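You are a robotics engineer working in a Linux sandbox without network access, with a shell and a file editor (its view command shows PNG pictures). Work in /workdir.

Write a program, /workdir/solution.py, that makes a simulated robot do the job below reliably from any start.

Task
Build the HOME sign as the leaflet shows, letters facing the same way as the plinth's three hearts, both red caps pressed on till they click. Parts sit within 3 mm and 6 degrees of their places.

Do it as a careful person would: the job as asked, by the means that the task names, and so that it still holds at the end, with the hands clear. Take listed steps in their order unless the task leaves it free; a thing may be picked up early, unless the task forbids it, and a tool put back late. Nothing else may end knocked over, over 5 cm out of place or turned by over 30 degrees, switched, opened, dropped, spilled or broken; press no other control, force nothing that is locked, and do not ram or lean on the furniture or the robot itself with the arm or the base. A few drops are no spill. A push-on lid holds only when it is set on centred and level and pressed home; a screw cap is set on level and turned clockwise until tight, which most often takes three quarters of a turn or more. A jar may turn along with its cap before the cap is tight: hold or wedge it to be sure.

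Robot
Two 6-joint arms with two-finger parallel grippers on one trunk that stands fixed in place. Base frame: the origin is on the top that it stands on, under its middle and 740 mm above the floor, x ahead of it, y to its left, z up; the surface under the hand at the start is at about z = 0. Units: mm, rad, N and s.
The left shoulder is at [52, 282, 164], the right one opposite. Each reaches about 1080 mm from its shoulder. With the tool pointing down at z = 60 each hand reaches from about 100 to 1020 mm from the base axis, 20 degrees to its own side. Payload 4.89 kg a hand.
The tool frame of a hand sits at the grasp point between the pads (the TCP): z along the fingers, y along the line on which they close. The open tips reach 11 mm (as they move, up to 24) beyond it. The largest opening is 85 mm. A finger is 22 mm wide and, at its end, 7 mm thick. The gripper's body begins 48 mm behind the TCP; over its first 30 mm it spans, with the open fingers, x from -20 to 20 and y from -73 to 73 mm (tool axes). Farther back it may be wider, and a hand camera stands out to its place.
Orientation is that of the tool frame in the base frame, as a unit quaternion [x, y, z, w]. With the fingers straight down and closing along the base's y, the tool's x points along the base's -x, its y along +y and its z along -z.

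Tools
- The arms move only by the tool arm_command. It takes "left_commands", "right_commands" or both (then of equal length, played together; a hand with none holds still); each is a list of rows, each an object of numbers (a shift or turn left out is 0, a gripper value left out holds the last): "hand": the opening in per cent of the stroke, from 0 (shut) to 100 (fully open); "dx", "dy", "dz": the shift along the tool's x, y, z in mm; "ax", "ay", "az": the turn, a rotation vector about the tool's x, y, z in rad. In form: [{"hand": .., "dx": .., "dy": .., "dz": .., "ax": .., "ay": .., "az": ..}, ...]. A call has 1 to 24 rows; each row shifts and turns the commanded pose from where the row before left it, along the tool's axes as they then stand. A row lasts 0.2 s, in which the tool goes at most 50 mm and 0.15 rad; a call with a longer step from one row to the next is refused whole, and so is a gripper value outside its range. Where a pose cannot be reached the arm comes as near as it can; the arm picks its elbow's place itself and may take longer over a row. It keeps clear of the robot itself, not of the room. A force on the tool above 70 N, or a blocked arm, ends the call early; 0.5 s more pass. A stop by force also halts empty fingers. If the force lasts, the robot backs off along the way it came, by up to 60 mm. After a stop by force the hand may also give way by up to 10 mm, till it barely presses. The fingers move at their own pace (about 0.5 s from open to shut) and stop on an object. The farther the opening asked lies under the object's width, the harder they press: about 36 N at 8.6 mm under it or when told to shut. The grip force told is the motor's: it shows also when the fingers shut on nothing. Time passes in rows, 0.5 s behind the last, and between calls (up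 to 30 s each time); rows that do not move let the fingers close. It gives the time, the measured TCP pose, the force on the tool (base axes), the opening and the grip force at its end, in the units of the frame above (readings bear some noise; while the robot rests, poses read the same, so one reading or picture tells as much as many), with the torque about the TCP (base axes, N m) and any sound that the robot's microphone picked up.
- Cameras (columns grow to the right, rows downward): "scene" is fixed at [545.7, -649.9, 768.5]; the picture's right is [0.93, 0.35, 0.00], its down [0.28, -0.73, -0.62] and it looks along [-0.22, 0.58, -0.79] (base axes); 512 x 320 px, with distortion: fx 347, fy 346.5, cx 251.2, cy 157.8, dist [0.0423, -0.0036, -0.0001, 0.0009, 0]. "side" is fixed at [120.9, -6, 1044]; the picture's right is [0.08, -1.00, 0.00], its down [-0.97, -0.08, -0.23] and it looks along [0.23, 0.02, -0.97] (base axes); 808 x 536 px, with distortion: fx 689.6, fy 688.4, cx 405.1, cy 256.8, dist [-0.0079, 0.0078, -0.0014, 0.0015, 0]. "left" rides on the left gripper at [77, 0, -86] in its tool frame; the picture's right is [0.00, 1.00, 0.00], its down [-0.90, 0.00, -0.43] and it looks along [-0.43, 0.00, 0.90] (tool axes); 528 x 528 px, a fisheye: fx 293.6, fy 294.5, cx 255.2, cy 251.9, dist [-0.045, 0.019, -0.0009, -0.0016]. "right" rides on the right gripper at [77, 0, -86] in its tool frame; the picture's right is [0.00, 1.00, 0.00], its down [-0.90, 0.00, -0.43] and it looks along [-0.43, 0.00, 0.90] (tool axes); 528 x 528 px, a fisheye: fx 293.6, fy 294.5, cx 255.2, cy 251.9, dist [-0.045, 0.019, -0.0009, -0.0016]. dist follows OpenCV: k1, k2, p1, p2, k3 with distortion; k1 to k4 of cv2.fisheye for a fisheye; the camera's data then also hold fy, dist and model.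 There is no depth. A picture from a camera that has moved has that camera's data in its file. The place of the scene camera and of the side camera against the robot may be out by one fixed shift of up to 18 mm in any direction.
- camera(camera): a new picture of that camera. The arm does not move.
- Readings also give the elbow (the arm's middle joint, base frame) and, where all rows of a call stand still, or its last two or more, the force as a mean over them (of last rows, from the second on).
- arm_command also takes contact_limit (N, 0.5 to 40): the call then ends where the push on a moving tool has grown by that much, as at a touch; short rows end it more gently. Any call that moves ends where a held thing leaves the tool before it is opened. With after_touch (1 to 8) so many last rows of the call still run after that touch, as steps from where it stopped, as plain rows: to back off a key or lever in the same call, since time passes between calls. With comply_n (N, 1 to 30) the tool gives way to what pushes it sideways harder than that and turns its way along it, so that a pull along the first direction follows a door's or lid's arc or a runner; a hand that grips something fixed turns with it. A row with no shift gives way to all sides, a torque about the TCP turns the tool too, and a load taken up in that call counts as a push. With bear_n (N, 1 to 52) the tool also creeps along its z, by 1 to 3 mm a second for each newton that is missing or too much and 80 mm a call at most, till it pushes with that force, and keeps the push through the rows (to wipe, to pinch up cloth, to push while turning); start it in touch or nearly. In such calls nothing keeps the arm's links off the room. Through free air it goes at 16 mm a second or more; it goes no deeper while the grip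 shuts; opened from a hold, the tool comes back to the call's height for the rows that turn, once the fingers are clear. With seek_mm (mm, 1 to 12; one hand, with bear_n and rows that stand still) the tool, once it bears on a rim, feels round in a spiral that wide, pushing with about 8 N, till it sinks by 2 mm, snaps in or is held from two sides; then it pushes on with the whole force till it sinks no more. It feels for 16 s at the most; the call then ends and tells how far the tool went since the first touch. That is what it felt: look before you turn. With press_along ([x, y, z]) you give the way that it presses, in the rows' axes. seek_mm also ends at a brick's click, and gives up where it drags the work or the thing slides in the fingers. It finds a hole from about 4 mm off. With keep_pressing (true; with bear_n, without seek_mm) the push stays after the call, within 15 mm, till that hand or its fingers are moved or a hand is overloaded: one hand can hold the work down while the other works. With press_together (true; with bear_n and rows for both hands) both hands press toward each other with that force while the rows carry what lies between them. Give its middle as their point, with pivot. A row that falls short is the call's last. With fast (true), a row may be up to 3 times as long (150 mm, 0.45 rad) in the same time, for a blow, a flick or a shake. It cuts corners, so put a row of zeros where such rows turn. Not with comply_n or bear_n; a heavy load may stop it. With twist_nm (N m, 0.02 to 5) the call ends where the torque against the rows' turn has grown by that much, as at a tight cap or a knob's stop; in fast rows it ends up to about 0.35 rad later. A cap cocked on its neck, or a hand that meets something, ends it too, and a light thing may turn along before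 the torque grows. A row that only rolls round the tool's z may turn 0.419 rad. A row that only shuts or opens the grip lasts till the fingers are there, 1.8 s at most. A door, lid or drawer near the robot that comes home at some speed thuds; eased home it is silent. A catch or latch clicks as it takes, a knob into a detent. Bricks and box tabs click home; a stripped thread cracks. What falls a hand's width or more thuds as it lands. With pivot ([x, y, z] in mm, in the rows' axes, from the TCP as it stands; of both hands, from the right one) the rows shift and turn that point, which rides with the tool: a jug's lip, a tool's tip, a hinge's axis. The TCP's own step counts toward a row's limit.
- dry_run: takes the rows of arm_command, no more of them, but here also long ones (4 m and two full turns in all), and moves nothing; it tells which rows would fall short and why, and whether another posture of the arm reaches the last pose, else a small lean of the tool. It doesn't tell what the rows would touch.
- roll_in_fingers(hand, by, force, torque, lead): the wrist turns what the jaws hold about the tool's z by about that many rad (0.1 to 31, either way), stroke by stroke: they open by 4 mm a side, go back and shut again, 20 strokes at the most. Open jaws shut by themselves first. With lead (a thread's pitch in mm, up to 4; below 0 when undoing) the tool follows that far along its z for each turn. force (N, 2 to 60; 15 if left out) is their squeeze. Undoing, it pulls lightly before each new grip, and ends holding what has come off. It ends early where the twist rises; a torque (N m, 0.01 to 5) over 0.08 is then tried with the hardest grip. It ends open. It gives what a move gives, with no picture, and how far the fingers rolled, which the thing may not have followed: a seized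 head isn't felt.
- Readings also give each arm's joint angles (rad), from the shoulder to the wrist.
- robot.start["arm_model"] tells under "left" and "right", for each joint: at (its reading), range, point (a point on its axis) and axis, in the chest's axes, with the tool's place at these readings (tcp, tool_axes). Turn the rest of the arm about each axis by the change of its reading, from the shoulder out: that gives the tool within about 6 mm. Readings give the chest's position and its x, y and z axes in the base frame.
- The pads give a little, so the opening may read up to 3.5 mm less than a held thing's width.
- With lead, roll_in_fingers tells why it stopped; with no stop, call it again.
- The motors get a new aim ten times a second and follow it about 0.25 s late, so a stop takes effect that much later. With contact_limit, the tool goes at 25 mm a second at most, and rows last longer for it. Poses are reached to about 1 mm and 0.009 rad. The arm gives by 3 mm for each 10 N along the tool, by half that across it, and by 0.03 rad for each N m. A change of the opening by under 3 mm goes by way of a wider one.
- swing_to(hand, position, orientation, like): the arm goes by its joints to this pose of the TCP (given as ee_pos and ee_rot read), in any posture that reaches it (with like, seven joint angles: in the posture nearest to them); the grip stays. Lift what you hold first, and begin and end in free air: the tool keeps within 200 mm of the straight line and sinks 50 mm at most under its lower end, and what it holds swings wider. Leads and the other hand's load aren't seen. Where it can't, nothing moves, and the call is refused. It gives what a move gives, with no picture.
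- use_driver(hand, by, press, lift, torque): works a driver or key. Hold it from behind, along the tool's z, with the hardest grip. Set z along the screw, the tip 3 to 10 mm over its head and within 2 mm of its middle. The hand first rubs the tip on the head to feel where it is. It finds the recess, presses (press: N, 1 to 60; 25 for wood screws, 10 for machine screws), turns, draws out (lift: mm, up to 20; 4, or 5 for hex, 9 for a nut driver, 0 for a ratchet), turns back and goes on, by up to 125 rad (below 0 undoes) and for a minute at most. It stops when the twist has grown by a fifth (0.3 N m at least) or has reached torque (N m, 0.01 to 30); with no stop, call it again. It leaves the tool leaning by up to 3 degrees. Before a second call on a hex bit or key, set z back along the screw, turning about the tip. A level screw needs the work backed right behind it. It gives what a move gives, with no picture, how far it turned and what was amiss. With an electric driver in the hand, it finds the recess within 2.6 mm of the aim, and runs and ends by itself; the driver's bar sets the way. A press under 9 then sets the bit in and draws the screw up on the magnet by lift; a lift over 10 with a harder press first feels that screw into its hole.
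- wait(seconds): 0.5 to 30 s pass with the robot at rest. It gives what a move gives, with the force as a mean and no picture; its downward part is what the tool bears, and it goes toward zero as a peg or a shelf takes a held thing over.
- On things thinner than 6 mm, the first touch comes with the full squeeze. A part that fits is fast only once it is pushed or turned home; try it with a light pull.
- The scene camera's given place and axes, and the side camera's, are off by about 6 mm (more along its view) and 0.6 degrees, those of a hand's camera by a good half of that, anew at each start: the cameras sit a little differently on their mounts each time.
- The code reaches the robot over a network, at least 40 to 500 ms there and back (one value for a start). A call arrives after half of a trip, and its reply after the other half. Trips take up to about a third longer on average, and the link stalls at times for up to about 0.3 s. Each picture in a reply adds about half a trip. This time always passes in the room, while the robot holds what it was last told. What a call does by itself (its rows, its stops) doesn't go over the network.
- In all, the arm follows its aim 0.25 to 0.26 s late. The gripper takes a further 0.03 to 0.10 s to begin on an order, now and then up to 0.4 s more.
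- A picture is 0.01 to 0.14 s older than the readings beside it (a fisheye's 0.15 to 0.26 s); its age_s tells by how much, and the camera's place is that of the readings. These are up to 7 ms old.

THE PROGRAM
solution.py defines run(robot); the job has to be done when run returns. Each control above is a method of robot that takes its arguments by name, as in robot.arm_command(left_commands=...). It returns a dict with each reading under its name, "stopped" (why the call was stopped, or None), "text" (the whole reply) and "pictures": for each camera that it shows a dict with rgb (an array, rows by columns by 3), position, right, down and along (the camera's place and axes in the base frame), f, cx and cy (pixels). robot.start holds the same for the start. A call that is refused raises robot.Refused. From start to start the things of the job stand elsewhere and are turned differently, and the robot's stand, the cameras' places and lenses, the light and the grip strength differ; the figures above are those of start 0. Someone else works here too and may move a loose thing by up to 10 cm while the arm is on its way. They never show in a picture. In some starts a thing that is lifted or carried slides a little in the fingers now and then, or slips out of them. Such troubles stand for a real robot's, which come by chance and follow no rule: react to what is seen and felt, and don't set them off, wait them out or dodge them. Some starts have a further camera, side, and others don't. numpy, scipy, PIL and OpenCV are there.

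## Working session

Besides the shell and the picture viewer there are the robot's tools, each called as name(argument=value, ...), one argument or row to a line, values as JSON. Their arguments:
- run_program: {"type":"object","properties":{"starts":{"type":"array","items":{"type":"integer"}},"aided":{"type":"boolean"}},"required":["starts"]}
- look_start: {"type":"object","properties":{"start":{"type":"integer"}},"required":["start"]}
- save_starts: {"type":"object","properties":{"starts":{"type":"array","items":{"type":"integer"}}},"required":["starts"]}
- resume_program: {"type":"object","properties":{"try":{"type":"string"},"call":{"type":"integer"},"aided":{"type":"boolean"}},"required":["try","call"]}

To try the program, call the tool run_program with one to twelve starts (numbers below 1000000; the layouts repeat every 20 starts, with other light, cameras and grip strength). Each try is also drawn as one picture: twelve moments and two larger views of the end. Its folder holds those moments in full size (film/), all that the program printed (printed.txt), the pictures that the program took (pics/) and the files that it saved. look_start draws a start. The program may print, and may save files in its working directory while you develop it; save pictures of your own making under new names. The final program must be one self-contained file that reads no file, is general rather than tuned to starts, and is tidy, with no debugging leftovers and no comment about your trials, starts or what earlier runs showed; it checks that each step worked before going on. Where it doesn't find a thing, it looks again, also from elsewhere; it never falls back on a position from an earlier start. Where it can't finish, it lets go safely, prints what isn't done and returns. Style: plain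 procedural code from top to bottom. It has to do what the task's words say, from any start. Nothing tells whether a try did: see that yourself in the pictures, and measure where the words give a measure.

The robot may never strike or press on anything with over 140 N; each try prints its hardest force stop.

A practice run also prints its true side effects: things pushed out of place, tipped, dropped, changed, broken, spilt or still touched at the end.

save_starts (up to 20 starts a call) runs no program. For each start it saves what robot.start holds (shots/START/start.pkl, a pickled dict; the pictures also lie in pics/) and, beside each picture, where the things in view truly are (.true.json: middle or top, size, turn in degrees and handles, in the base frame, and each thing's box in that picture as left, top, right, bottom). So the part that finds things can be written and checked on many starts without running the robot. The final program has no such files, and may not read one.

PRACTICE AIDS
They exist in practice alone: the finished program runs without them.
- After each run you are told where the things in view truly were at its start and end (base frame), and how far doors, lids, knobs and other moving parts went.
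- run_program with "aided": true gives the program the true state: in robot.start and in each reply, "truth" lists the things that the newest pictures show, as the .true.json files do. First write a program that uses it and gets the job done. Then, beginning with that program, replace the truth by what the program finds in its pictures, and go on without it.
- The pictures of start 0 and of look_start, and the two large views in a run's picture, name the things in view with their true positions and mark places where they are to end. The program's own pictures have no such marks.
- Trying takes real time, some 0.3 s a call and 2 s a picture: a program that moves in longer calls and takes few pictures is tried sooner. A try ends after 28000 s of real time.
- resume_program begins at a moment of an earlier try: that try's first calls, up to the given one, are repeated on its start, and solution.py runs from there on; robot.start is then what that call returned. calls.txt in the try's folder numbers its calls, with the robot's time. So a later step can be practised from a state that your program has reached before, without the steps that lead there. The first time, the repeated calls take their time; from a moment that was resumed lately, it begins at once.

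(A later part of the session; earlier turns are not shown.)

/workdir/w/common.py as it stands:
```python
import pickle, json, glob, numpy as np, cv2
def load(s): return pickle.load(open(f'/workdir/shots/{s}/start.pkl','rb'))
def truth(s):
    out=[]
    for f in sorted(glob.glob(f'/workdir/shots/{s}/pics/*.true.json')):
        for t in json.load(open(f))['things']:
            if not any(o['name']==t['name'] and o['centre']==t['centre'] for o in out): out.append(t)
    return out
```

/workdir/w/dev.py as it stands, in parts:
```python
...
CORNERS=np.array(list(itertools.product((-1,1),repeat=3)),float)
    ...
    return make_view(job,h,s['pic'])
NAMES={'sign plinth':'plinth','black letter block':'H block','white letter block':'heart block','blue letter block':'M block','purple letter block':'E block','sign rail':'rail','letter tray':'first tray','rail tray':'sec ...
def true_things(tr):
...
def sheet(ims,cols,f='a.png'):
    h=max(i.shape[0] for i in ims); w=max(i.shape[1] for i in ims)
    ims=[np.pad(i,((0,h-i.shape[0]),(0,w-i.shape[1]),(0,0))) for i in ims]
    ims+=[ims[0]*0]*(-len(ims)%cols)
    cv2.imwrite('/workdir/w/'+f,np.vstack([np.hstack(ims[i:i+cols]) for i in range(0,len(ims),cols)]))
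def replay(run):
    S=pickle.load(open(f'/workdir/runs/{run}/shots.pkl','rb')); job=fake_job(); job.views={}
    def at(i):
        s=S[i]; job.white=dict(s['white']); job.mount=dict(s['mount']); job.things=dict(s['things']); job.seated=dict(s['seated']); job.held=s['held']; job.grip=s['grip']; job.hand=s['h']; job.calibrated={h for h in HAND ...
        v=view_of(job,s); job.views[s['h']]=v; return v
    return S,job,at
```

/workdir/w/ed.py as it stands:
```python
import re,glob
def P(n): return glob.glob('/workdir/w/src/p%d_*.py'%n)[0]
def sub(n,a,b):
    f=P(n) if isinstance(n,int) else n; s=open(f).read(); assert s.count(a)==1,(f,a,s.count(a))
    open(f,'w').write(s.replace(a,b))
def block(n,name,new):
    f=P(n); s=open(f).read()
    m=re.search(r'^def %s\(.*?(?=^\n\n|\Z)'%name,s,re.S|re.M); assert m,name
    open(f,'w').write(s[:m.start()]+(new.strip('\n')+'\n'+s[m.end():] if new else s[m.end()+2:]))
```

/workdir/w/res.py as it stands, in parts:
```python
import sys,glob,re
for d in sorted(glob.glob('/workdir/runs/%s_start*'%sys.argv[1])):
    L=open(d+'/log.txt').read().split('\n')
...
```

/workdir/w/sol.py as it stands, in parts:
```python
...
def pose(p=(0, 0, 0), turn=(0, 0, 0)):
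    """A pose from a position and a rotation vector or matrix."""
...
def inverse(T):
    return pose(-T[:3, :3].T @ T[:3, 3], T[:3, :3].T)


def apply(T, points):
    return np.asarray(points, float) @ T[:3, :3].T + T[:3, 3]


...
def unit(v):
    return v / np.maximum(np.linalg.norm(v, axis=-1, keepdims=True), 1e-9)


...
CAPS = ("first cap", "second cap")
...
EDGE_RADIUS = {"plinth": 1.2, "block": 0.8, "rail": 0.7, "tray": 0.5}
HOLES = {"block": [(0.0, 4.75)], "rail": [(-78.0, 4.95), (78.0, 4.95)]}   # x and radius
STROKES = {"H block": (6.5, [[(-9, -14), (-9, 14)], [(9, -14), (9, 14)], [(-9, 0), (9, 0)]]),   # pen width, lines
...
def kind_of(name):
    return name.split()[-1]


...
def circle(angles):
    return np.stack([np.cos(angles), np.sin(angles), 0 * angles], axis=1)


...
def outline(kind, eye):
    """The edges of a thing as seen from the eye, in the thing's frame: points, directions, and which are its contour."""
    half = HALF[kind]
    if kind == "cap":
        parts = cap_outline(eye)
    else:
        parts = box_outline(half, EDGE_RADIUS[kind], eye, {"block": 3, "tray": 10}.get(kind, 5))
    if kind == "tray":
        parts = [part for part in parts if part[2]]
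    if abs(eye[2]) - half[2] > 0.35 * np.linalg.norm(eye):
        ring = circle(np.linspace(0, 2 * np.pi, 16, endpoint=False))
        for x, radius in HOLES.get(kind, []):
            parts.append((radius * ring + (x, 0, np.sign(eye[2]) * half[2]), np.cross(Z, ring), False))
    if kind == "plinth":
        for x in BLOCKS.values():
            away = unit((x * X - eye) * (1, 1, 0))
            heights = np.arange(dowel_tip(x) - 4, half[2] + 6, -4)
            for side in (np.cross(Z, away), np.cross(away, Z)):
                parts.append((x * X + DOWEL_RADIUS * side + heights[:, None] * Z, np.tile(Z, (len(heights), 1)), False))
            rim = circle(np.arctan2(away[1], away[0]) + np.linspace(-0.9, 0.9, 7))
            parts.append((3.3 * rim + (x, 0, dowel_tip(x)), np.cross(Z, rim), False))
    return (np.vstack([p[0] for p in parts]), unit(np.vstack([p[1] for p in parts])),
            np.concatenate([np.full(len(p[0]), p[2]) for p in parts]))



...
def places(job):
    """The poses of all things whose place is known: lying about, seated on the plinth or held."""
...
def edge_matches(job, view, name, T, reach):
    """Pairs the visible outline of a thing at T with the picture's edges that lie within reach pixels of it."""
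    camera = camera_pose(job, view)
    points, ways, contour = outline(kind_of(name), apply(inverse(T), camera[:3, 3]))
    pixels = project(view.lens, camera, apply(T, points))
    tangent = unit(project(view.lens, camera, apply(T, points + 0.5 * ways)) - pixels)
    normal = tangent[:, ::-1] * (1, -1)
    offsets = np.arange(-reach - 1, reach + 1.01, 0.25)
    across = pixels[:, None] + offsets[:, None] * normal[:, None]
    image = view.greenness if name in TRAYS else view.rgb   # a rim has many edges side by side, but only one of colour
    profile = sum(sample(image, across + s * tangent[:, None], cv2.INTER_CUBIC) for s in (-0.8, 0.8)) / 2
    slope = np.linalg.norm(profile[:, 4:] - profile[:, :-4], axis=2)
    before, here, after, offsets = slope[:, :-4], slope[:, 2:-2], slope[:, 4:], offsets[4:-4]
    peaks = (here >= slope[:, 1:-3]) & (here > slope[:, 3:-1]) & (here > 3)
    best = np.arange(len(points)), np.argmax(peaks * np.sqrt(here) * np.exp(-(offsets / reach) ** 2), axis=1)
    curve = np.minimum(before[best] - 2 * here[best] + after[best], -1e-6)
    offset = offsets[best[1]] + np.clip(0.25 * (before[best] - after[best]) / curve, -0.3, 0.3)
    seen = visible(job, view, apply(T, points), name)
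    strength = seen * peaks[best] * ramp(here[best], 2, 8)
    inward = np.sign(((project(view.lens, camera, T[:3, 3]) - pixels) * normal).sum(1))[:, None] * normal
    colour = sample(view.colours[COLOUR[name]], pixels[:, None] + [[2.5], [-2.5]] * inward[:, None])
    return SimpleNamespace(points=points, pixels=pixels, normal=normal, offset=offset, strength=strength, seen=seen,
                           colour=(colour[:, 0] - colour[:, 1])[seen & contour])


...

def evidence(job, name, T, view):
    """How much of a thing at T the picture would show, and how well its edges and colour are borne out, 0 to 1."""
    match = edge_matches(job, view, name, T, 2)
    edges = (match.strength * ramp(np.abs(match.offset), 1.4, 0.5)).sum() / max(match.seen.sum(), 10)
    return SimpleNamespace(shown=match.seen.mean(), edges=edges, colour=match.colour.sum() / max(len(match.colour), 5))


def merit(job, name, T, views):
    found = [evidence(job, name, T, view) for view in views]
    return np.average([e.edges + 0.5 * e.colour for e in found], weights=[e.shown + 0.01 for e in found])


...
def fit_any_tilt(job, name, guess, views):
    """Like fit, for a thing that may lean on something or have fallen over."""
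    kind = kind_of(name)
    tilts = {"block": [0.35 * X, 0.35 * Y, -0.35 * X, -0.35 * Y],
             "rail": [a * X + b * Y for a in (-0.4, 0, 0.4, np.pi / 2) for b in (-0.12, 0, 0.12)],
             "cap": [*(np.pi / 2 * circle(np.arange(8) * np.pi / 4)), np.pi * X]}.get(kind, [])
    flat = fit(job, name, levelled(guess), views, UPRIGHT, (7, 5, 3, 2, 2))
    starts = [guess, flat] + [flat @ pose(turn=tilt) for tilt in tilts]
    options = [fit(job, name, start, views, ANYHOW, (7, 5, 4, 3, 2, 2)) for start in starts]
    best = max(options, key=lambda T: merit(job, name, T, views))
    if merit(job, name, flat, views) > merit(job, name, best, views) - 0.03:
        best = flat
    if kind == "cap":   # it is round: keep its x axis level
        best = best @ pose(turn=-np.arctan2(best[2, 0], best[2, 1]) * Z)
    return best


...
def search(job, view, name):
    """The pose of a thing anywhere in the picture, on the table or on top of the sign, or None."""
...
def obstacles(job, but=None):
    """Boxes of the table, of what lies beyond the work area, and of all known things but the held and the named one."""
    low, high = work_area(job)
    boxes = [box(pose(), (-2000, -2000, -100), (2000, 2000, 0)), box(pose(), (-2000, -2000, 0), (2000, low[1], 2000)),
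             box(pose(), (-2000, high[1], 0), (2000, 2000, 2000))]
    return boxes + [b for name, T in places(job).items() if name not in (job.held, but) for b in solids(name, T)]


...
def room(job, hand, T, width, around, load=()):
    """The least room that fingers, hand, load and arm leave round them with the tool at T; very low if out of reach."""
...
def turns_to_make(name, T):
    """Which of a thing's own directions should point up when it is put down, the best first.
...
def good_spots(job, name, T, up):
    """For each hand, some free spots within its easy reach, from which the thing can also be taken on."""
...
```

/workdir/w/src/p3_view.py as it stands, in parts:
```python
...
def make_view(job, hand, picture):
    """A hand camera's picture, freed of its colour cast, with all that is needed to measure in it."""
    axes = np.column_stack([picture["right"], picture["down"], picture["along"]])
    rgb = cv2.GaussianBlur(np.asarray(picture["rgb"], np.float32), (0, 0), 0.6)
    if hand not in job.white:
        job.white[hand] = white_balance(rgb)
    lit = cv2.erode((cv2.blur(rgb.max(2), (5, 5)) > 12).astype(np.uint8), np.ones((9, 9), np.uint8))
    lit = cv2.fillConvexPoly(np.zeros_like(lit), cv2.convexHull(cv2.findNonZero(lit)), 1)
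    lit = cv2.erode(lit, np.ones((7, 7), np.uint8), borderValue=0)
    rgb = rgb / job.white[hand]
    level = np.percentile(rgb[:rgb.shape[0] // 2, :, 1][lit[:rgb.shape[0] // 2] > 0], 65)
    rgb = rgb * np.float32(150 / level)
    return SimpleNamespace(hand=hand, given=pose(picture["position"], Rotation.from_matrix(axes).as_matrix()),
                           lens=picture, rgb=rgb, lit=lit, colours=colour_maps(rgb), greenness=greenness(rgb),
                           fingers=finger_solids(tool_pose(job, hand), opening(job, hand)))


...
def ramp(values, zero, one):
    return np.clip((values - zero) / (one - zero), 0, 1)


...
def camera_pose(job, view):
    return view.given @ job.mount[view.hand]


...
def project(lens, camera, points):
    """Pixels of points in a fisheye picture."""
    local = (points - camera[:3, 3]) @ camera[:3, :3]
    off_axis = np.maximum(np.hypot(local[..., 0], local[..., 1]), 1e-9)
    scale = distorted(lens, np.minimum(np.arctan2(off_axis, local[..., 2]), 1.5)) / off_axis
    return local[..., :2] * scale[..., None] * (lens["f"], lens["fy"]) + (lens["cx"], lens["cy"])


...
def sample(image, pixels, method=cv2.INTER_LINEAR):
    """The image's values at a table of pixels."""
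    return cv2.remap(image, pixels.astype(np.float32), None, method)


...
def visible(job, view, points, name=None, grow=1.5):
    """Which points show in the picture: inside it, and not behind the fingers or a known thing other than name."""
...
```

```bash
cd /workdir; grep -n "second cap" runs/016_start72/log.txt | head -60 | cut -c1-220; echo; grep -n -i "cap" runs/016_start74/log.txt | tail -50 | head -30 | cut -c1-220
```

```text
24:  stock: second cap new T(357.1 -126.5 12.5|y-11.0 t0.1) err [ 0.08 -1.48  2.48] yaw 40.0 (true tilt 0)
630:> fetch  second cap  @1019
631:  > study  second cap  @1019
634:   studied second cap T(357.5 -125.9 10.6|y67.0 t0.1) err [ 0.51 -0.86  0.57] yaw 118.0 (true tilt 0) [1.0, 1.0]
636:  > pick  second cap plan(right T(357.5 -125.9 26.8|y-68.0 t0.0) w22 gap8 grip[ 0.    0.   16.22]) {'chances': 4} @1034
642:!! TEST DROP second cap f 0.05 T(346.3 -129.3 157.2|y67.8 t17.4)
647:    stock: second cap new T(298.1 -160.6 13.5|y-5.7 t0.0) err [ 1.07 -2.6   3.47] yaw -8.7 (true tilt 103)
648:> fetch  second cap  @1051
649:  > study  second cap  @1051
652:   studied second cap T(297.2 -159.1 10.0|y171.7 t86.7) err [ 0.21 -1.1  -0.04] yaw 168.7 (true tilt 103) [0.85, 0.58]
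654:  > pick  second cap plan(right T(316.0 -162.9 27.9|y174.5 t40.1) w22 gap3 grip[ 3.06  0.   26.09]) {'chances': 0} @1064
660:    !! TROUBLE the fingers did not get the second cap
664:> fetch  second cap  @1078
665:  > study  second cap  @1078
667:      stock: second cap from T(297.3 -158.7 10.0|y171.7 t86.7) T(288.8 -158.3 8.3|y-66.3 t82.6) err [ 0.76 -3.25 -1.68] yaw -89.3 (true tilt 129)
670:   studied second cap T(288.8 -156.4 11.6|y149.3 t54.7) err [ 0.79 -1.42  1.56] yaw 126.3 (true tilt 129) [0.91, 0.82]
672:  > pick  second cap plan(right T(296.5 -144.6 32.7|y-143.7 t26.0) w22 gap4 grip[ 3.65 -0.   25.15]) {'chances': 4} @1095
678:    !! TROUBLE the fingers did not get the second cap
682:> fetch  second cap  @1104
683:  > study  second cap  @1104
686:   studied second cap T(285.8 -159.4 10.3|y-122.8 t49.8) err [-0.21 -1.41  0.35] yaw -179.8 (true tilt 129) [0.97, 0.96]
687:  !! TROUBLE no hand gets a grip on the second cap
691:> fetch  second cap  @1118
692:  > study  second cap  @1118
695:   studied second cap T(287.3 -159.4 12.3|y-120.1 t47.7) err [ 1.29 -1.35  2.26] yaw -177.1 (true tilt 129) [1.0, 1.0]
696:  !! TROUBLE no hand gets a grip on the second cap
701:> fetch  second cap  @1133
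702:  > study  second cap  @1133
705:   studied second cap T(285.9 -159.2 10.6|y-124.3 t53.0) err [-0.07 -1.22  0.63] yaw 178.7 (true tilt 129) [1.0, 1.0]
706:  !! TROUBLE no hand gets a grip on the second cap
711:> fetch  second cap  @1148
712:  > study  second cap  @1148
715:   studied second cap T(287.0 -159.6 11.9|y-119.5 t48.0) err [ 1.02 -1.58  1.92] yaw -176.5 (true tilt 129) [1.0, 0.99]
716:  !! TROUBLE no hand gets a grip on the second cap
721:> fetch  second cap  @1163
722:  > study  second cap  @1163
725:   studied second cap T(285.8 -159.3 10.3|y-126.0 t53.9) err [-0.23 -1.34  0.29] yaw 177.0 (true tilt 129) [0.99, 0.99]
726:  !! TROUBLE no hand gets a grip on the second cap
731:> fetch  second cap  @1178
732:  > study  second cap  @1178
735:   studied second cap T(286.4 -159.5 11.3|y-122.2 t50.5) err [ 0.37 -1.47  1.29] yaw -179.2 (true tilt 129) [1.0, 1.0]
736:  !! TROUBLE no hand gets a grip on the second cap
741:> fetch  second cap  @1193
742:  > study  second cap  @1193
745:   studied second cap T(285.7 -159.3 9.9|y-125.0 t51.6) err [-0.25 -1.28 -0.06] yaw 178.0 (true tilt 129) [0.97, 0.99]
746:  !! TROUBLE no hand gets a grip on the second cap
751:> fetch  second cap  @1208
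752:  > study  second cap  @1208
755:   studied second cap T(286.9 -159.6 12.0|y-120.2 t48.4) err [ 0.93 -1.59  1.96] yaw -177.2 (true tilt 129) [1.0, 1.0]
756:  !! TROUBLE no hand gets a grip on the second cap
761:> fetch  second cap  @1223
762:  > study  second cap  @1223
765:   studied second cap T(285.8 -159.3 10.2|y-124.9 t52.6) err [-0.22 -1.33  0.24] yaw 178.1 (true tilt 129) [0.98, 0.98]
766:  !! TROUBLE no hand gets a grip on the second cap
771:> fetch  second cap  @1238
772:  > study  second cap  @1238
775:   studied second cap T(286.8 -159.4 11.9|y156.2 t28.8) err [ 0.84 -1.42  1.91] yaw 99.2 (true tilt 129) [1.0, 1.0]
777:  > pick  second cap plan(right T(293.1 -148.0 33.2|y19.4 t25.3) w22 gap3 grip[-3.85  0.   24.63]) {'chances': 4} @1251
779:    !! TROUBLE the second cap has moved
784:> fetch  second cap  @1259

25:  stock: first cap new T(188.1 -214.9 12.3|y-1.0 t0.1) err [1.14 0.12 2.25] yaw 6.0 (true tilt 0)
28:  stock: second cap new T(281.5 -510.2 12.5|y9.3 t0.0) err [-0.53 -3.17 -2.45] yaw 169.3 (true tilt 0)
196:    stock: second cap from T(281.6 -507.9 11.9|y7.9 t0.1) T(279.4 -517.5 11.3|y-2.4 t0.0) err [ -2.57 -10.46  -3.67] yaw 157.6 (true tilt 0)
200:    stock: second cap from T(279.4 -517.5 11.3|y-2.4 t0.0) T(281.7 -511.7 10.8|y-0.7 t0.1) err [-0.31 -4.7  -4.25] yaw 159.3 (true tilt 0)
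368:    stock: second cap from T(281.7 -511.7 10.8|y-0.7 t0.1) T(275.7 -518.9 10.7|y-1.8 t0.1) err [ -6.26 -11.91  -4.34] yaw 158.2 (true tilt 0)
721:      stock: second cap from T(279.4 -519.4 9.8|y-6.4 t0.0) T(282.4 -508.5 12.2|y1.3 t0.0) err [ 0.42 -1.53 -2.84] yaw 161.3 (true tilt 0)
737:    stock: first cap from T(184.0 -212.7 5.6|y6.2 t0.0) T(185.6 -219.7 4.9|y5.7 t0.0) err [-1.43 -4.67 -5.11] yaw 12.7 (true tilt 0)
768:> fetch  first cap  @1154
769:  > study  first cap  @1154
772:      stock: first cap from T(185.6 -219.7 4.9|y5.7 t0.0) T(188.2 -215.4 8.9|y7.1 t0.1) err [ 1.2  -0.38 -1.06] yaw 14.1 (true tilt 0)
774:   studied first cap T(187.4 -215.5 10.2|y160.2 t0.0) err [ 0.41 -0.52  0.17] yaw 167.2 (true tilt 0) [1.0, 0.95]
776:  > pick  first cap plan(left T(187.4 -215.5 26.4|y-34.8 t0.0) w22 gap8 grip[ 0.    0.   16.22]) {'chances': 4} @1170
782:!! TEST DROP first cap f 0.60 T(235.6 -103.8 156.5|y162.7 t5.7)
787:    stock: first cap new T(129.4 -170.2 9.1|y-149.4 t79.8) err [-0.61 -0.18 -0.88] yaw 33.6 (true tilt 103)
788:> fetch  first cap  @1186
789:  > study  first cap  @1186
793:   studied first cap T(130.0 -170.4 10.1|y-149.4 t78.0) err [ 0.03 -0.37  0.1 ] yaw 33.6 (true tilt 103) [1.0, 0.99]
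795:  > pick  first cap plan(left T(128.2 -160.5 31.4|y120.9 t25.2) w22 gap8 grip[ 0.   -0.   23.52]) {'chances': 0} @1199
797:      stock: second cap from T(282.7 -515.9 12.3|y-7.9 t0.1) T(287.5 -521.6 12.4|y-5.9 t0.1) err [  5.47 -14.59  -2.6 ] yaw 154.1 (true tilt 0)
803:  !! TROUBLE there is no free spot for the first cap
807:  !! TROUBLE there is no free spot for the first cap
811:  !! TROUBLE there is no free spot for the first cap
815:  !! TROUBLE there is no free spot for the first cap
819:  !! TROUBLE there is no free spot for the first cap
823:  !! TROUBLE there is no free spot for the first cap
827:  !! TROUBLE there is no free spot for the first cap
831:  !! TROUBLE there is no free spot for the first cap
835:  !! TROUBLE there is no free spot for the first cap
839:  !! TROUBLE there is no free spot for the first cap
843:  !! TROUBLE there is no free spot for the first cap
```

```bash
cd /workdir; sed -n 644,700p runs/016_start72/log.txt | grep picture; sed -n 784,800p runs/016_start74/log.txt | cut -c1-200
```

```text
   picture 153 right T(350.3 -129.0 190.5|y-68.6 t17.4)
     picture 154 right T(313.6 -161.8 59.2|y0.3 t0.4)
     picture 155 right T(330.6 -110.3 60.8|y152.5 t0.2)
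     picture 156 right T(348.6 -170.7 64.3|y174.5 t40.2)
     picture 157 right T(299.1 -166.0 83.5|y112.5 t17.2)
     picture 158 right T(321.9 -108.4 52.8|y-40.0 t0.3)
     picture 159 right T(345.3 -145.2 59.0|y-85.1 t0.2)
     picture 160 right T(307.1 -123.3 76.5|y-143.6 t26.1)
     picture 161 right T(320.3 -106.9 59.3|y-40.1 t0.2)
     picture 162 right T(334.6 -192.3 56.3|y62.8 t0.3)
   picture 163 right T(333.8 -191.8 189.7|y62.8 t0.3)
     picture 164 right T(299.9 -159.5 54.5|y-0.3 t0.4)
     picture 165 right T(299.2 -159.4 57.2|y0.2 t0.1)
   picture 166 right T(299.2 -160.2 191.1|y0.2 t0.1)
> recover   @1181
     cmd left 1 {} stop:  pos [ 234.2 -103.1  190. ] F [ 0.3  0.5 -0.7] w 85.4 t 2007.5
   picture 188 left T(234.2 -103.1 190.1|y-32.2 t5.7)
    stock: first cap new T(129.4 -170.2 9.1|y-149.4 t79.8) err [-0.61 -0.18 -0.88] yaw 33.6 (true tilt 103)
> fetch  first cap  @1186
  > study  first cap  @1186
     picture 189 left T(141.2 -175.7 54.9|y-22.6 t0.2)
       dry: left hand would fall short: row 23, 24 (row 23: the arm would meet the other arm; short by 24.0 mm and 0.0 rad; no clear posture reaches the last pose from here; it does with the tool turn
     picture 190 left T(130.8 -158.2 56.2|y90.2 t0.4)
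   studied first cap T(130.0 -170.4 10.1|y-149.4 t78.0) err [ 0.03 -0.37  0.1 ] yaw 33.6 (true tilt 103) [1.0, 0.99]
     cmd left 1 {} stop:  pos [ 130.8 -158.2   56.1] F [ 0.6  0.7 -0.4] w 37.9 t 2031.6
  > pick  first cap plan(left T(128.2 -160.5 31.4|y120.9 t25.2) w22 gap8 grip[ 0.   -0.   23.52]) {'chances': 0} @1199
     picture 191 left T(123.4 -139.1 76.5|y120.6 t25.1)
      stock: second cap from T(282.7 -515.9 12.3|y-7.9 t0.1) T(287.5 -521.6 12.4|y-5.9 t0.1) err [  5.47 -14.59  -2.6 ] yaw 154.1 (true tilt 0)
     settle 0.7 calls 1 from [-3.02 11.27 22.93] to [-0.52  0.07 -0.47] mrad [-5.44  4.92 -0.83]
       cmd left 7 {'contact_limit': 6} stop:  pos [ 128.9 -160.8   32.3] F [-0.7  0.9 -0.4] w 37.9 t 2040.6
     settle 0.4 calls 3 from [ 0.57 -0.19  0.91] to [-0.23 -0.29 -0.09] mrad [ 4.58  1.62 -0.43]
```

```bash
cd /workdir/w; cat > t16.py <<'E'
from dev import *
def crop(job,v,T,name,r=22,k=8,over=True):
    c=project(v.lens,camera_pose(job,v),T[:3,3]); x,y=int(c[0])-r,int(c[1])-r
    im=np.clip(v.rgb[y:y+2*r,x:x+2*r,::-1]*1.2,0,255).astype(np.uint8); im=cv2.resize(im,None,fx=k,fy=k,interpolation=cv2.INTER_CUBIC)
    if over:
        cam=camera_pose(job,v); P=apply(T,outline(kind_of(name),apply(inverse(T),cam[:3,3]))[0])
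        for u in project(v.lens,cam,P): cv2.circle(im,(int((u[0]-x+.5)*k),int((u[1]-y+.5)*k)),1,(0,255,0),-1)
    return im
if __name__=='__main__':
    ims=[]
    for a in sys.argv[2:]:
        run,idx,name=a.split(':'); name={'1':CAPS[0],'2':CAPS[1]}.get(name,name); S,job,at=replay(run)
        for i in map(int,idx.split(',')):
            v=at(i); T=S[min(i+1,len(S)-1)]['things'].get(name,S[i]['things'].get(name)); ims.append(crop(job,v,T,name,r=32,k=4,over=False))
    sheet(ims,int(sys.argv[1]))
E
python3 t16.py 4 016_start72:154,155,156,158,159,160,161,162,164:2 016_start74:189,190,191:1
```

```text
(no output)
```

View /workdir/w/a.png

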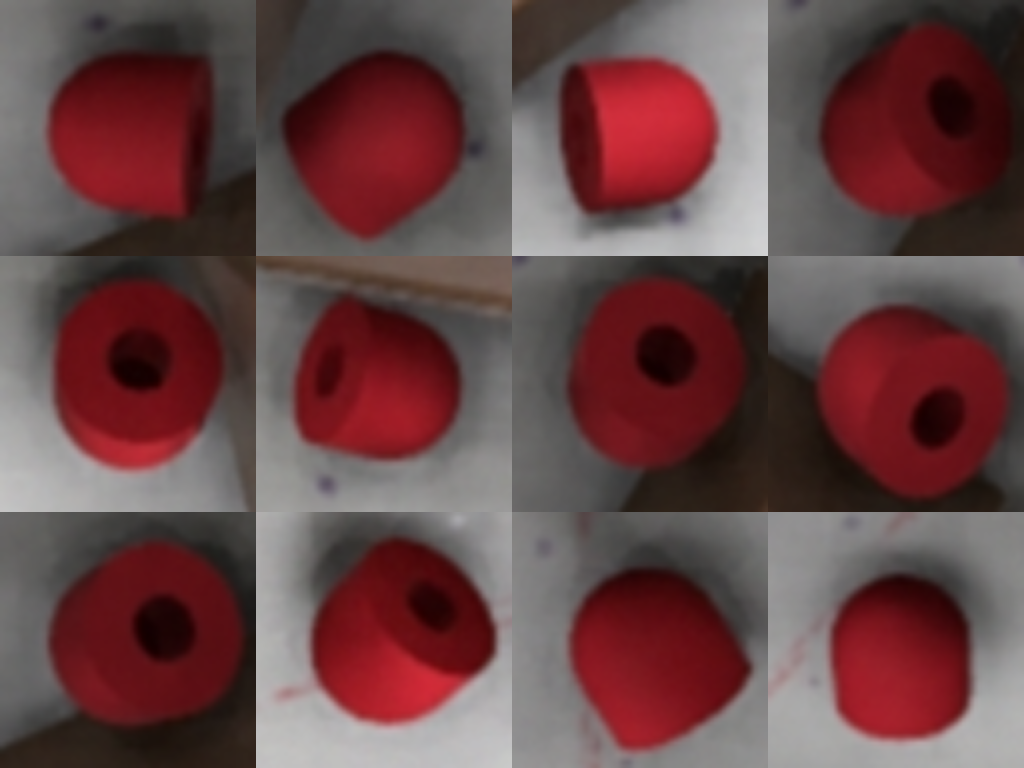

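```bash
cd /workdir/w; sed -n 800,810p ../runs/016_start74/log.txt | cut -c1-200; cat > t17.py <<'E'
from dev import *
import sol
S,job,at=replay('016_start74')
v=at(191); name=CAPS[0]; T=job.things[name]
job.reading.update({'right_ee_pos':np.zeros(3),'right_ee_rot':[0,1,0,0]})
up=turns_to_make(name,T)[0]; print(up, T)
sp=good_spots(job,name,T,up); print({h:[tuple(s[:3,3].round()) for s in sp[h][::4]] for h in sp})
v=at(192); print(job.held,job.grip); 
sp2=good_spots(job,name,places(job)[name],up); print({h:[tuple(s[:3,3].round()) for s in sp2[h][::4]] for h in sp2})
for spx in (sp,sp2):
  print([round(room(job,'left',s@inverse(job.grip),22,obstacles(job,name)),1) for s in spx['left']])
  print([round(-(s@inverse(job.grip))[2,2],2) for s in spx['left']][:3],np.cos(1.1))
E
python3 t17.py
```

```text
     settle 0.4 calls 3 from [ 0.57 -0.19  0.91] to [-0.23 -0.29 -0.09] mrad [ 4.58  1.62 -0.43]
       cmd left 1 {} stop:  pos [ 128.1 -160.8   31.3] F [-0.4 -0.1  0.3] w 21.2 t 2044.9
> put_down   @1208
  !! TROUBLE there is no free spot for the first cap
> recover   @1208
   picture 192 left T(128.0 -160.8 190.0|y120.9 t24.9)
> put_down   @1212
  !! TROUBLE there is no free spot for the first cap
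> recover   @1212
   picture 193 left T(128.0 -160.8 190.0|y120.9 t24.9)
> put_down   @1216
[0.   0.45 0.89] [[  -0.86   -0.11   -0.5   130.03]
 [  -0.51    0.18    0.84 -170.37]
 [  -0.      0.98   -0.21   10.1 ]
 [   0.      0.      0.      1.  ]]
{'left': [(np.float64(360.0), np.float64(-160.0), np.float64(14.0)), (np.float64(360.0), np.float64(-200.0), np.float64(14.0)), (np.float64(360.0), np.float64(-120.0), np.float64(14.0)), (np.float64(360.0), np.float64(-80.0), np.float64(14.0)), (np.float64(360.0), np.float64(-40.0), np.float64(14.0)), (np.float64(400.0), np.float64(-160.0), np.float64(14.0)), (np.float64(400.0), np.float64(-200.0), np.float64(14.0)), (np.float64(400.0), np.float64(-120.0), np.float64(14.0))], 'right': [(np.float64(360.0), np.float64(-160.0), np.float64(14.0)), (np.float64(360.0), np.float64(-200.0), np.float64(14.0)), (np.float64(360.0), np.float64(-120.0), np.float64(14.0)), (np.float64(360.0), np.float64(-80.0), np.float64(14.0)), (np.float64(360.0), np.float64(-40.0), np.float64(14.0)), (np.float64(400.0), np.float64(-160.0), np.float64(14.0)), (np.float64(400.0), np.float64(-200.0), np.float64(14.0)), (np.float64(400.0), np.float64(-120.0), np.float64(14.0))]}
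first cap [[ 0.05 -0.19  0.98  0.01]
 [-0.97 -0.26  0.   -0.  ]
 [ 0.25 -0.95 -0.2  23.38]
 [ 0.    0.    0.    1.  ]]
{'left': [(np.float64(360.0), np.float64(-160.0), np.float64(14.0)), (np.float64(360.0), np.float64(-200.0), np.float64(14.0)), (np.float64(360.0), np.float64(-120.0), np.float64(14.0)), (np.float64(360.0), np.float64(-80.0), np.float64(14.0)), (np.float64(360.0), np.float64(-40.0), np.float64(14.0)), (np.float64(400.0), np.float64(-160.0), np.float64(14.0)), (np.float64(400.0), np.float64(-200.0), np.float64(14.0)), (np.float64(400.0), np.float64(-120.0), np.float64(14.0))], 'right': [(np.float64(360.0), np.float64(-160.0), np.float64(14.0)), (np.float64(360.0), np.float64(-200.0), np.float64(14.0)), (np.float64(360.0), np.float64(-120.0), np.float64(14.0)), (np.float64(360.0), np.float64(-80.0), np.float64(14.0)), (np.float64(360.0), np.float64(-40.0), np.float64(14.0)), (np.float64(400.0), np.float64(-160.0), np.float64(14.0)), (np.float64(400.0), np.float64(-200.0), np.float64(14.0)), (np.float64(400.0), np.float64(-120.0), np.float64(14.0))]}
[np.float64(-74.8), np.float64(-6.6), np.float64(-44.6), np.float64(-2.0), np.float64(-76.1), np.float64(-6.5), np.float64(-42.4), -1000.0, np.float64(-73.1), np.float64(-6.7), np.float64(-44.5), np.float64(-7.1), np.float64(-71.0), np.float64(-6.8), np.float64(-44.4), np.float64(2.8), np.float64(-68.4), np.float64(-2.0), np.float64(-44.3), np.float64(2.8), np.float64(-77.9), np.float64(-44.8), -1000.0, np.float64(-11.5), -1000.0, np.float64(-55.1), -1000.0, np.float64(-2.0), np.float64(-76.7), np.float64(-22.0), -1000.0, np.float64(-27.7)]
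[np.float64(0.6), np.float64(0.6), np.float64(0.6)] 0.4535961214255773
[np.float64(-0.6), np.float64(-42.4), np.float64(-2.0), np.float64(-77.5), np.float64(-0.5), np.float64(-42.5), -1000.0, np.float64(-78.8), np.float64(-0.7), np.float64(-42.3), np.float64(-8.2), np.float64(-75.9), np.float64(-7.2), np.float64(-42.3), np.float64(-3.5), np.float64(-73.8), np.float64(-2.0), np.float64(-42.1), np.float64(-3.6), np.float64(-71.3), -1000.0, np.float64(-58.2), -1000.0, np.float64(-15.6), -1000.0, np.float64(-64.9), -1000.0, np.float64(-6.9), np.float64(-66.5), np.float64(-34.9), np.float64(-30.9), np.float64(-29.2)]
[np.float64(0.6), np.float64(0.6), np.float64(0.6)] 0.4535961214255773
```

```bash
cd /workdir/w; cat > t18.py <<'E'
from dev import *
import os
acc={};rows=[]
def face(job,v,T,axis):
    g=np.linspace(-26,26,209); u,w=np.meshgrid(g,-g)
    P={'front':np.dstack([u,0*u-22,w]),'top':np.dstack([u,w,0*u+22])}[axis]
    return sample(v.rgb,project(v.lens,camera_pose(job,v),apply(T,P)),cv2.INTER_CUBIC)
fr=[];tp=[]
for run in sorted(glob.glob('/workdir/runs/01[346]_start*')):
    run=os.path.basename(run)
    if not os.path.exists(f'/workdir/runs/{run}/shots.pkl'): continue
    L=open(f'/workdir/runs/{run}/log.txt').read().split('\n'); S,job,at=replay(run)
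    k=[i for i,l in enumerate(L) if 'studied H block' in l]
    if not k: continue
    pics=[int(l.split()[1]) for l in L[:k[0]] if l.strip().startswith('picture')][-2:]
    if pics[-1]+1>=len(S) or 'H block' not in S[pics[-1]+1]['things']: continue
    T=S[pics[-1]+1]['things']['H block']
    for i in pics:
        v=at(i); eye=apply(inverse(T),camera_pose(job,v)[:3,3]); e=unit(eye-(0,-22,0))
        if T[2,2]>0.99:
            tp.append(face(job,v,T,'top'))
            if -e[1]>0.4: fr.append(face(job,v,T,'front'))
print(len(fr),len(tp))
F=np.mean(fr,0); Tp=np.mean(tp,0)
ims=[F,F[::-1,::-1],128+2*(F-F[::-1,::-1]),Tp*2]
sheet([cv2.resize(np.clip(i[...,::-1],0,255).astype(np.uint8),None,fx=1.5,fy=1.5) for i in ims],4)
g=np.linspace(26,-26,209); 
for nm,prof in (('bar',F[:,96:113].mean((1,2))),('stem',F[:,64:73].mean((1,2)))):
    th=(prof[20:-20].max()+prof[20:-20].min())/2; z=g[20:-20][prof[20:-20]>th]; print(nm,z.max(),z.min())
E
python3 t18.py
```

```text
16 44
bar 2.75 -4.75
stem 14.5 -16.0
```

View /workdir/w/a.png

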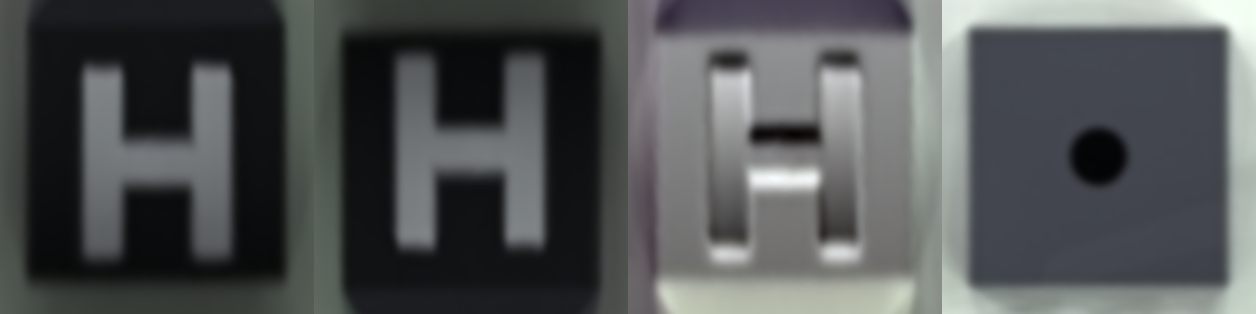

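```bash
cd /workdir/w; grep -n "studied H block" ../runs/016_start{60,74,78}/log.txt | cut -c1-200; cat > t19.py <<'E'
from dev import *
import os
def face(job,v,T,axis):
    g=np.linspace(-26,26,209); u,w=np.meshgrid(g,-g)
    P={'front':np.dstack([u,0*u-22,w]),'top':np.dstack([u,w,0*u+22])}[axis]
    return sample(v.rgb,project(v.lens,camera_pose(job,v),apply(T,P)),cv2.INTER_CUBIC)
ims=[]
for run in ('016_start60','016_start74','016_start78'):
    L=open(f'/workdir/runs/{run}/log.txt').read().split('\n'); S,job,at=replay(run)
    for k in [i for i,l in enumerate(L) if 'studied H block' in l and '180' in l.split('true tilt')[1][:5]]:
        pics=[int(l.split()[1]) for l in L[:k] if l.strip().startswith('picture')][-2:]
        T=S[pics[-1]+1]['things']['H block']
        for i in pics:
            v=at(i); eye=apply(inverse(T),camera_pose(job,v)[:3,3]); e=unit(eye-(0,-22,0))
            if T[2,2]>0.99 and -e[1]>0.3:
                F=face(job,v,T,'front'); ims+=[F,face(job,v,T,'top')*2]; g=np.linspace(26,-26,209)
                for nm,prof in (('bar',F[:,96:113].mean((1,2))),('stem',F[:,64:73].mean((1,2)))):
                    th=(prof[20:-20].max()+prof[20:-20].min())/2; z=g[20:-20][prof[20:-20]>th]; print(run,i,nm,z.max(),z.min(),e)
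sheet([np.clip(i[...,::-1],0,255).astype(np.uint8) for i in ims],4)
E
python3 t19.py
```

```text
../runs/016_start60/log.txt:47:   studied H block T(346.5 218.4 27.0|y-92.0 t0.6) err [ 0.53 -0.65 -0.03] yaw -1.0 (true tilt 0) [0.97, 0.77]
../runs/016_start60/log.txt:67:   studied H block T(397.3 47.0 22.3|y122.4 t0.3) err [0.28 0.01 0.33] yaw 179.4 (true tilt 180) [0.84, 0.86]
../runs/016_start74/log.txt:50:   studied H block T(160.3 -88.6 22.1|y107.0 t0.5) err [0.27 0.41 0.1 ] yaw -0.0 (true tilt 0) [0.89, 0.88]
../runs/016_start74/log.txt:69:   studied H block T(125.9 -47.5 21.9|y56.2 t89.9) err [-0.1   0.5  -0.05] yaw 0.2 (true tilt 90) [0.68, 0.91]
../runs/016_start74/log.txt:106:   studied H block T(355.3 -45.0 22.3|y-76.5 t89.7) err [ 0.32 -0.04  0.28] yaw 179.5 (true tilt 90) [0.84, 0.95]
../runs/016_start74/log.txt:130:   studied H block T(396.5 10.8 22.3|y-166.1 t0.3) err [-0.51 -0.16  0.26] yaw 179.9 (true tilt 180) [0.97, 0.92, 0.83]
../runs/016_start78/log.txt:45:   studied H block T(450.4 293.4 27.4|y-78.9 t0.1) err [-0.56  0.39  0.4 ] yaw 0.1 (true tilt 0) [0.88, 0.91]
../runs/016_start78/log.txt:64:   studied H block T(413.3 269.2 27.0|y4.4 t90.0) err [0.32 0.24 0.05] yaw -87.6 (true tilt 90) [0.95, 0.96]
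../runs/016_start78/log.txt:86:   studied H block T(437.8 251.7 27.6|y-81.3 t0.3) err [-0.21  0.7   0.56] yaw 179.7 (true tilt 180) [0.96, 0.86]
016_start78 28 bar 4.0 -4.0 [-0.34 -0.44  0.83]
016_start78 28 stem 15.5 -15.5 [-0.34 -0.44  0.83]
```

```bash
cd /workdir/w; cat > t20.py <<'E'
from dev import *
import os
def face(job,v,T):
    g=np.linspace(-26,26,209); u,w=np.meshgrid(g,-g)
    return sample(v.rgb,project(v.lens,camera_pose(job,v),apply(T,np.dstack([u,0*u-22,w]))),cv2.INTER_CUBIC)
g=np.linspace(26,-26,209)
for run in sorted(glob.glob('/workdir/runs/01[346]_start*')):
    run=os.path.basename(run)
    if not os.path.exists(f'/workdir/runs/{run}/shots.pkl'): continue
    S,job,at=replay(run)
    for i,s in enumerate(S):
        t=[t for t in s['truth'] if t['name']=='black letter block']
        if not t or s['held']=='H block' or not any(abs(s['mount'][s['h']]-np.eye(4)).ravel()>0): continue
        t=t[0]
        if t['tilt'] not in (0,180): continue
        T=s['things'].get('H block')
        if T is None and 'H block' in s['seated'] and 'plinth' in s['things']: T=s['things']['plinth']@s['seated']['H block']
        if T is None or T[2,2]<.99 or np.linalg.norm(T[:3,3]-t['centre'])>2: continue
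        eye=apply(inverse(T),(pose(s['pic']['position']))[:3,3]); e=unit(eye-(0,-22,0))
        if -e[1]<0.45 or np.linalg.norm(eye)>230: continue
        v=at(i)
        if not visible(job,v,apply(T,CORNERS*(16,0,16)-22.5*Y),'H block').all(): continue
        F=face(job,v,T); prof=F[:,96:113].mean((1,2))[20:-20]
        if np.ptp(prof)<40: continue
        z=g[20:-20][prof>(prof.max()+prof.min())/2]
        if abs(np.ptp(z)-7.5)<1.5: print(run,i,'tilt',t['tilt'],'centre %.2f'%z.mean(),'slope %.2f'%(e[2]/-e[1]),'dz %.2f'%(T[2,3]-t['centre'][2]))
E
python3 t20.py | awk '{print}' > o1.txt; grep "tilt 180" o1.txt; grep "tilt 0" o1.txt | awk '{print $6, $8}' | sort -k2 -n | tr '\n' ';'
```

```text
016_start74 75 tilt 180 centre 0.88 slope 1.04 dz -0.04
016_start74 80 tilt 180 centre 1.88 slope 1.55 dz -0.04
016_start78 100 tilt 180 centre -0.38 slope 1.13 dz -0.04
016_start78 102 tilt 180 centre -0.12 slope 1.64 dz -0.04
016_start78 103 tilt 180 centre 0.50 slope 1.19 dz -0.04
016_start78 123 tilt 180 centre 0.12 slope 0.42 dz -0.04
016_start78 128 tilt 180 centre -0.38 slope 1.53 dz -0.04
016_start78 129 tilt 180 centre 0.00 slope 0.52 dz -0.04
1.00 0.73;1.25 0.81;1.00 0.88;1.12 0.88;0.75 0.90;0.88 0.94;0.62 1.06;0.62 1.10;1.00 1.28;-0.12 1.35;0.00 1.35;0.62 1.41;0.62 1.48;-1.00 1.54;-1.50 1.64;0.62 1.66;0.00 1.73;
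```

```bash
cd /workdir/w; rm -rf src_016; cp -r src src_016; cat > e.py <<'E'
from ed import *
sub(2,'''HOLES = {"block": [(0.0, 4.75)], "rail": [(-78.0, 4.95), (78.0, 4.95)]}   # x and radius''',
'''HOLES = {"block": [(0.0, 4.75)], "rail": [(-78.0, 4.95), (78.0, 4.95)], "cap": [(0.0, 4.05)]}   # x and radius''')
sub(2,'''    if abs(eye[2]) - half[2] > 0.35 * np.linalg.norm(eye):''','''    if (-eye[2] if kind == "cap" else abs(eye[2])) - half[2] > 0.35 * np.linalg.norm(eye):''')
sub(4,'''    return SimpleNamespace(points=points, pixels=pixels, normal=normal, offset=offset, strength=strength, seen=seen,
                           colour=(colour[:, 0] - colour[:, 1])[seen & contour])''',
'''    return SimpleNamespace(points=points, pixels=pixels, normal=normal, offset=offset, strength=strength, seen=seen,
                           contour=contour, colour=(colour[:, 0] - colour[:, 1])[seen & contour])''')
block(4,'evidence','''
def evidence(job, name, T, view):
    """How much of a thing at T the picture would show, and how well its edges and colour are borne out, 0 to 1."""
    match = edge_matches(job, view, name, T, 2)
    borne_out = match.strength * ramp(np.abs(match.offset), 1.4, 0.5)
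    return SimpleNamespace(shown=match.seen.mean(), edges=borne_out.sum() / max(match.seen.sum(), 10),
                           colour=match.colour.sum() / max(len(match.colour), 5),
                           hole=(name in CAPS) * borne_out[~match.contour].sum() / 16)
''')
sub(4,'[e.edges + 0.5 * e.colour for e in found]','[e.edges + 0.5 * e.colour + 0.15 * e.hole for e in found]')
sub(4,'''"cap": [*(np.pi / 2 * circle(np.arange(8) * np.pi / 4)), np.pi * X]}.get(kind, [])''',
'''"cap": [a * axis for a in (1.6, 2.3) for axis in circle(np.arange(8) * np.pi / 4)] + [np.pi * X]}.get(kind, [])''')
E
python3 e.py; cat > t21.py <<'E'
# all logged cap studies, redone
from dev import *
import os
for run in sorted(glob.glob('/workdir/runs/%s_start*'%sys.argv[1])):
    run=os.path.basename(run)
    if not os.path.exists(f'/workdir/runs/{run}/shots.pkl'): continue
    L=open(f'/workdir/runs/{run}/log.txt').read().split('\n'); S,job,at=replay(run)
    for k,l in enumerate(L):
        m=re.search(r'studied (\w+ cap).*true tilt (\d+)\) \[(.*)\]',l)
        if not m: continue
        name=m[1]; n=len(m[3].split(','))
        pics=[int(l.split()[1]) for l in L[:k] if l.strip().startswith('picture')][-n:]
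        V=[at(i) for i in pics]
        if name not in job.things: continue
        t=time.time(); T=fit_any_tilt(job,name,job.things[name],V)
        tr=min((t for t in S[pics[-1]]['truth'] if 'cap' in t['name']),key=lambda t:np.linalg.norm(T[:3,3]-t['centre']))
        print(run,pics,'true',m[2],'got %.0f'%np.degrees(np.arccos(T[2,2])),'dir %.0f'%np.degrees(np.arctan2(T[1,2],T[0,2])),'trueyaw',tr['yaw'],(T[:3,3]-tr['centre']).round(1),[(round(float(e.edges),2),round(float(e.hole),2)) for e in (evidence(job,name,T,v) for v in V)],'%.1fs'%(time.time()-t))
E
python3 t21.py 016
```

```text
016_start60 [85, 86] true 0 got 0 dir 151 trueyaw -38.0 [-0.  -0.5  0.2] [(1.0, 0.0), (1.0, 0.0)] 0.8s
016_start60 [89, 90] true 0 got 0 dir -26 trueyaw -55.0 [ 0.4 -0.1  0.1] [(0.99, 0.0), (1.0, 0.0)] 0.8s
016_start60 [98, 99] true 0 got 0 dir -100 trueyaw 62.0 [ 0.9 -0.3  0.2] [(1.0, 0.0), (1.0, 0.0)] 0.8s
016_start60 [102, 103] true 103 got 103 dir -38 trueyaw -163.0 [-0.   0.4  0.2] [(0.99, 1.0), (0.95, 0.9)] 0.8s
016_start60 [107, 108] true 0 got 0 dir -96 trueyaw -53.0 [ 0.7 -0.3  0.3] [(0.99, 0.0), (1.0, 0.0)] 0.8s
016_start66 [94, 95] true 0 got 0 dir 92 trueyaw -178.0 [ 0.6 -0.3  0.4] [(1.0, 0.0), (0.99, 0.0)] 1.0s
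016_start66 [98, 99] true 180 got 179 dir -60 trueyaw -160.0 [0.1 0.1 1. ] [(1.0, 1.0), (0.99, 0.99)] 0.9s
016_start66 [103, 104] true 90 got 90 dir 88 trueyaw -2.0 [0.1 0.4 0.6] [(0.88, 0.56), (1.0, 0.0)] 0.9s
016_start66 [108, 109] true 0 got 0 dir -154 trueyaw 157.0 [0.1 0.7 0.3] [(1.0, 0.0), (1.0, 0.0)] 1.0s
016_start66 [113, 114] true 0 got 0 dir -160 trueyaw -96.0 [-0.2  0.6  0.4] [(0.99, 0.0), (0.99, 0.0)] 0.9s
016_start66 [117, 118] true 90 got 90 dir 139 trueyaw -131.0 [-0.1  0.8  0.6] [(0.98, 0.0), (0.95, 0.82)] 0.8s
016_start66 [122, 123] true 90 got 91 dir -177 trueyaw -86.0 [-0.5  0.7  0.5] [(0.9, 0.71), (0.98, 0.0)] 0.9s
016_start66 [127, 128] true 0 got 0 dir -129 trueyaw -154.0 [0.3 0.1 0.5] [(0.97, 0.0), (0.99, 0.0)] 0.8s
016_start72 [131, 132] true 0 got 0 dir 119 trueyaw 165.0 [ 0.  -0.6  0.1] [(0.99, 0.0), (1.0, 0.0)] 0.9s
016_start72 [135, 136] true 90 got 90 dir -93 trueyaw -2.0 [-0.5 -0.6  0.7] [(0.99, 1.0), (1.0, 0.0)] 0.8s
016_start72 [140, 141] true 90 got 94 dir -94 trueyaw -3.0 [-0.5 -0.2  0.8] [(0.71, 0.0), (0.96, 0.0)] 0.8s
016_start72 [145, 146] true 0 got 0 dir 151 trueyaw -5.0 [ 0.4 -0.8  0.7] [(1.0, 0.0), (1.0, 0.0)] 0.8s
016_start72 [150, 151] true 0 got 0 dir -11 trueyaw -51.0 [ 0.5 -0.9  0.6] [(1.0, 0.0), (1.0, 0.0)] 0.9s
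016_start72 [154, 155] true 103 got 87 dir 81 trueyaw 3.0 [ 0.2 -1.1  0. ] [(0.87, 0.0), (0.57, 0.0)] 0.8s
016_start72 [158, 159] true 129 got 130 dir 115 trueyaw 23.0 [ 0.3 -1.4  0.8] [(0.98, 0.94), (1.0, 1.0)] 0.9s
016_start72 [161, 162] true 129 got 130 dir 148 trueyaw 57.0 [-0.4 -1.4  0.2] [(0.98, 1.0), (0.97, 1.0)] 1.0s
016_start72 [164, 165] true 129 got 131 dir 149 trueyaw 57.0 [ 0.9 -1.3  1.7] [(1.0, 1.0), (1.0, 0.99)] 0.9s
016_start72 [167, 168] true 129 got 129 dir 148 trueyaw 57.0 [-0.1 -1.3  0.5] [(1.0, 1.0), (1.0, 1.0)] 0.6s
016_start72 [170, 171] true 129 got 131 dir 149 trueyaw 57.0 [ 0.7 -1.5  1.4] [(1.0, 1.0), (1.0, 1.0)] 0.7s
016_start72 [173, 174] true 129 got 129 dir 148 trueyaw 57.0 [-0.4 -1.4 -0. ] [(0.99, 1.0), (1.0, 1.0)] 0.8s
016_start72 [176, 177] true 129 got 131 dir 149 trueyaw 57.0 [ 0.7 -1.5  1.7] [(0.98, 1.0), (1.0, 1.0)] 0.8s
016_start72 [179, 180] true 129 got 130 dir 147 trueyaw 57.0 [-0.3 -1.3 -0.2] [(0.98, 1.0), (0.99, 0.99)] 0.9s
016_start72 [182, 183] true 129 got 131 dir 149 trueyaw 57.0 [ 0.7 -1.6  1.8] [(1.0, 0.99), (1.0, 1.0)] 0.9s
016_start72 [185, 186] true 129 got 130 dir 148 trueyaw 57.0 [-0.3 -1.4  0.1] [(0.98, 1.0), (0.98, 0.98)] 0.9s
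016_start72 [188, 189] true 129 got 131 dir 149 trueyaw 57.0 [ 0.8 -1.4  1.7] [(0.99, 1.0), (0.99, 1.0)] 0.8s
016_start72 [192, 193] true 129 got 130 dir 148 trueyaw 57.0 [ 0.1 -1.3  0.7] [(0.98, 0.98), (0.99, 0.99)] 0.9s
016_start74 [185, 186] true 0 got 0 dir 89 trueyaw -7.0 [ 0.4 -0.5  0.2] [(1.0, 0.0), (0.94, 0.0)] 0.8s
016_start74 [189, 190] true 103 got 103 dir 121 trueyaw 177.0 [ 0.1 -0.3  0.2] [(0.97, 0.93), (0.99, 0.0)] 0.8s
```

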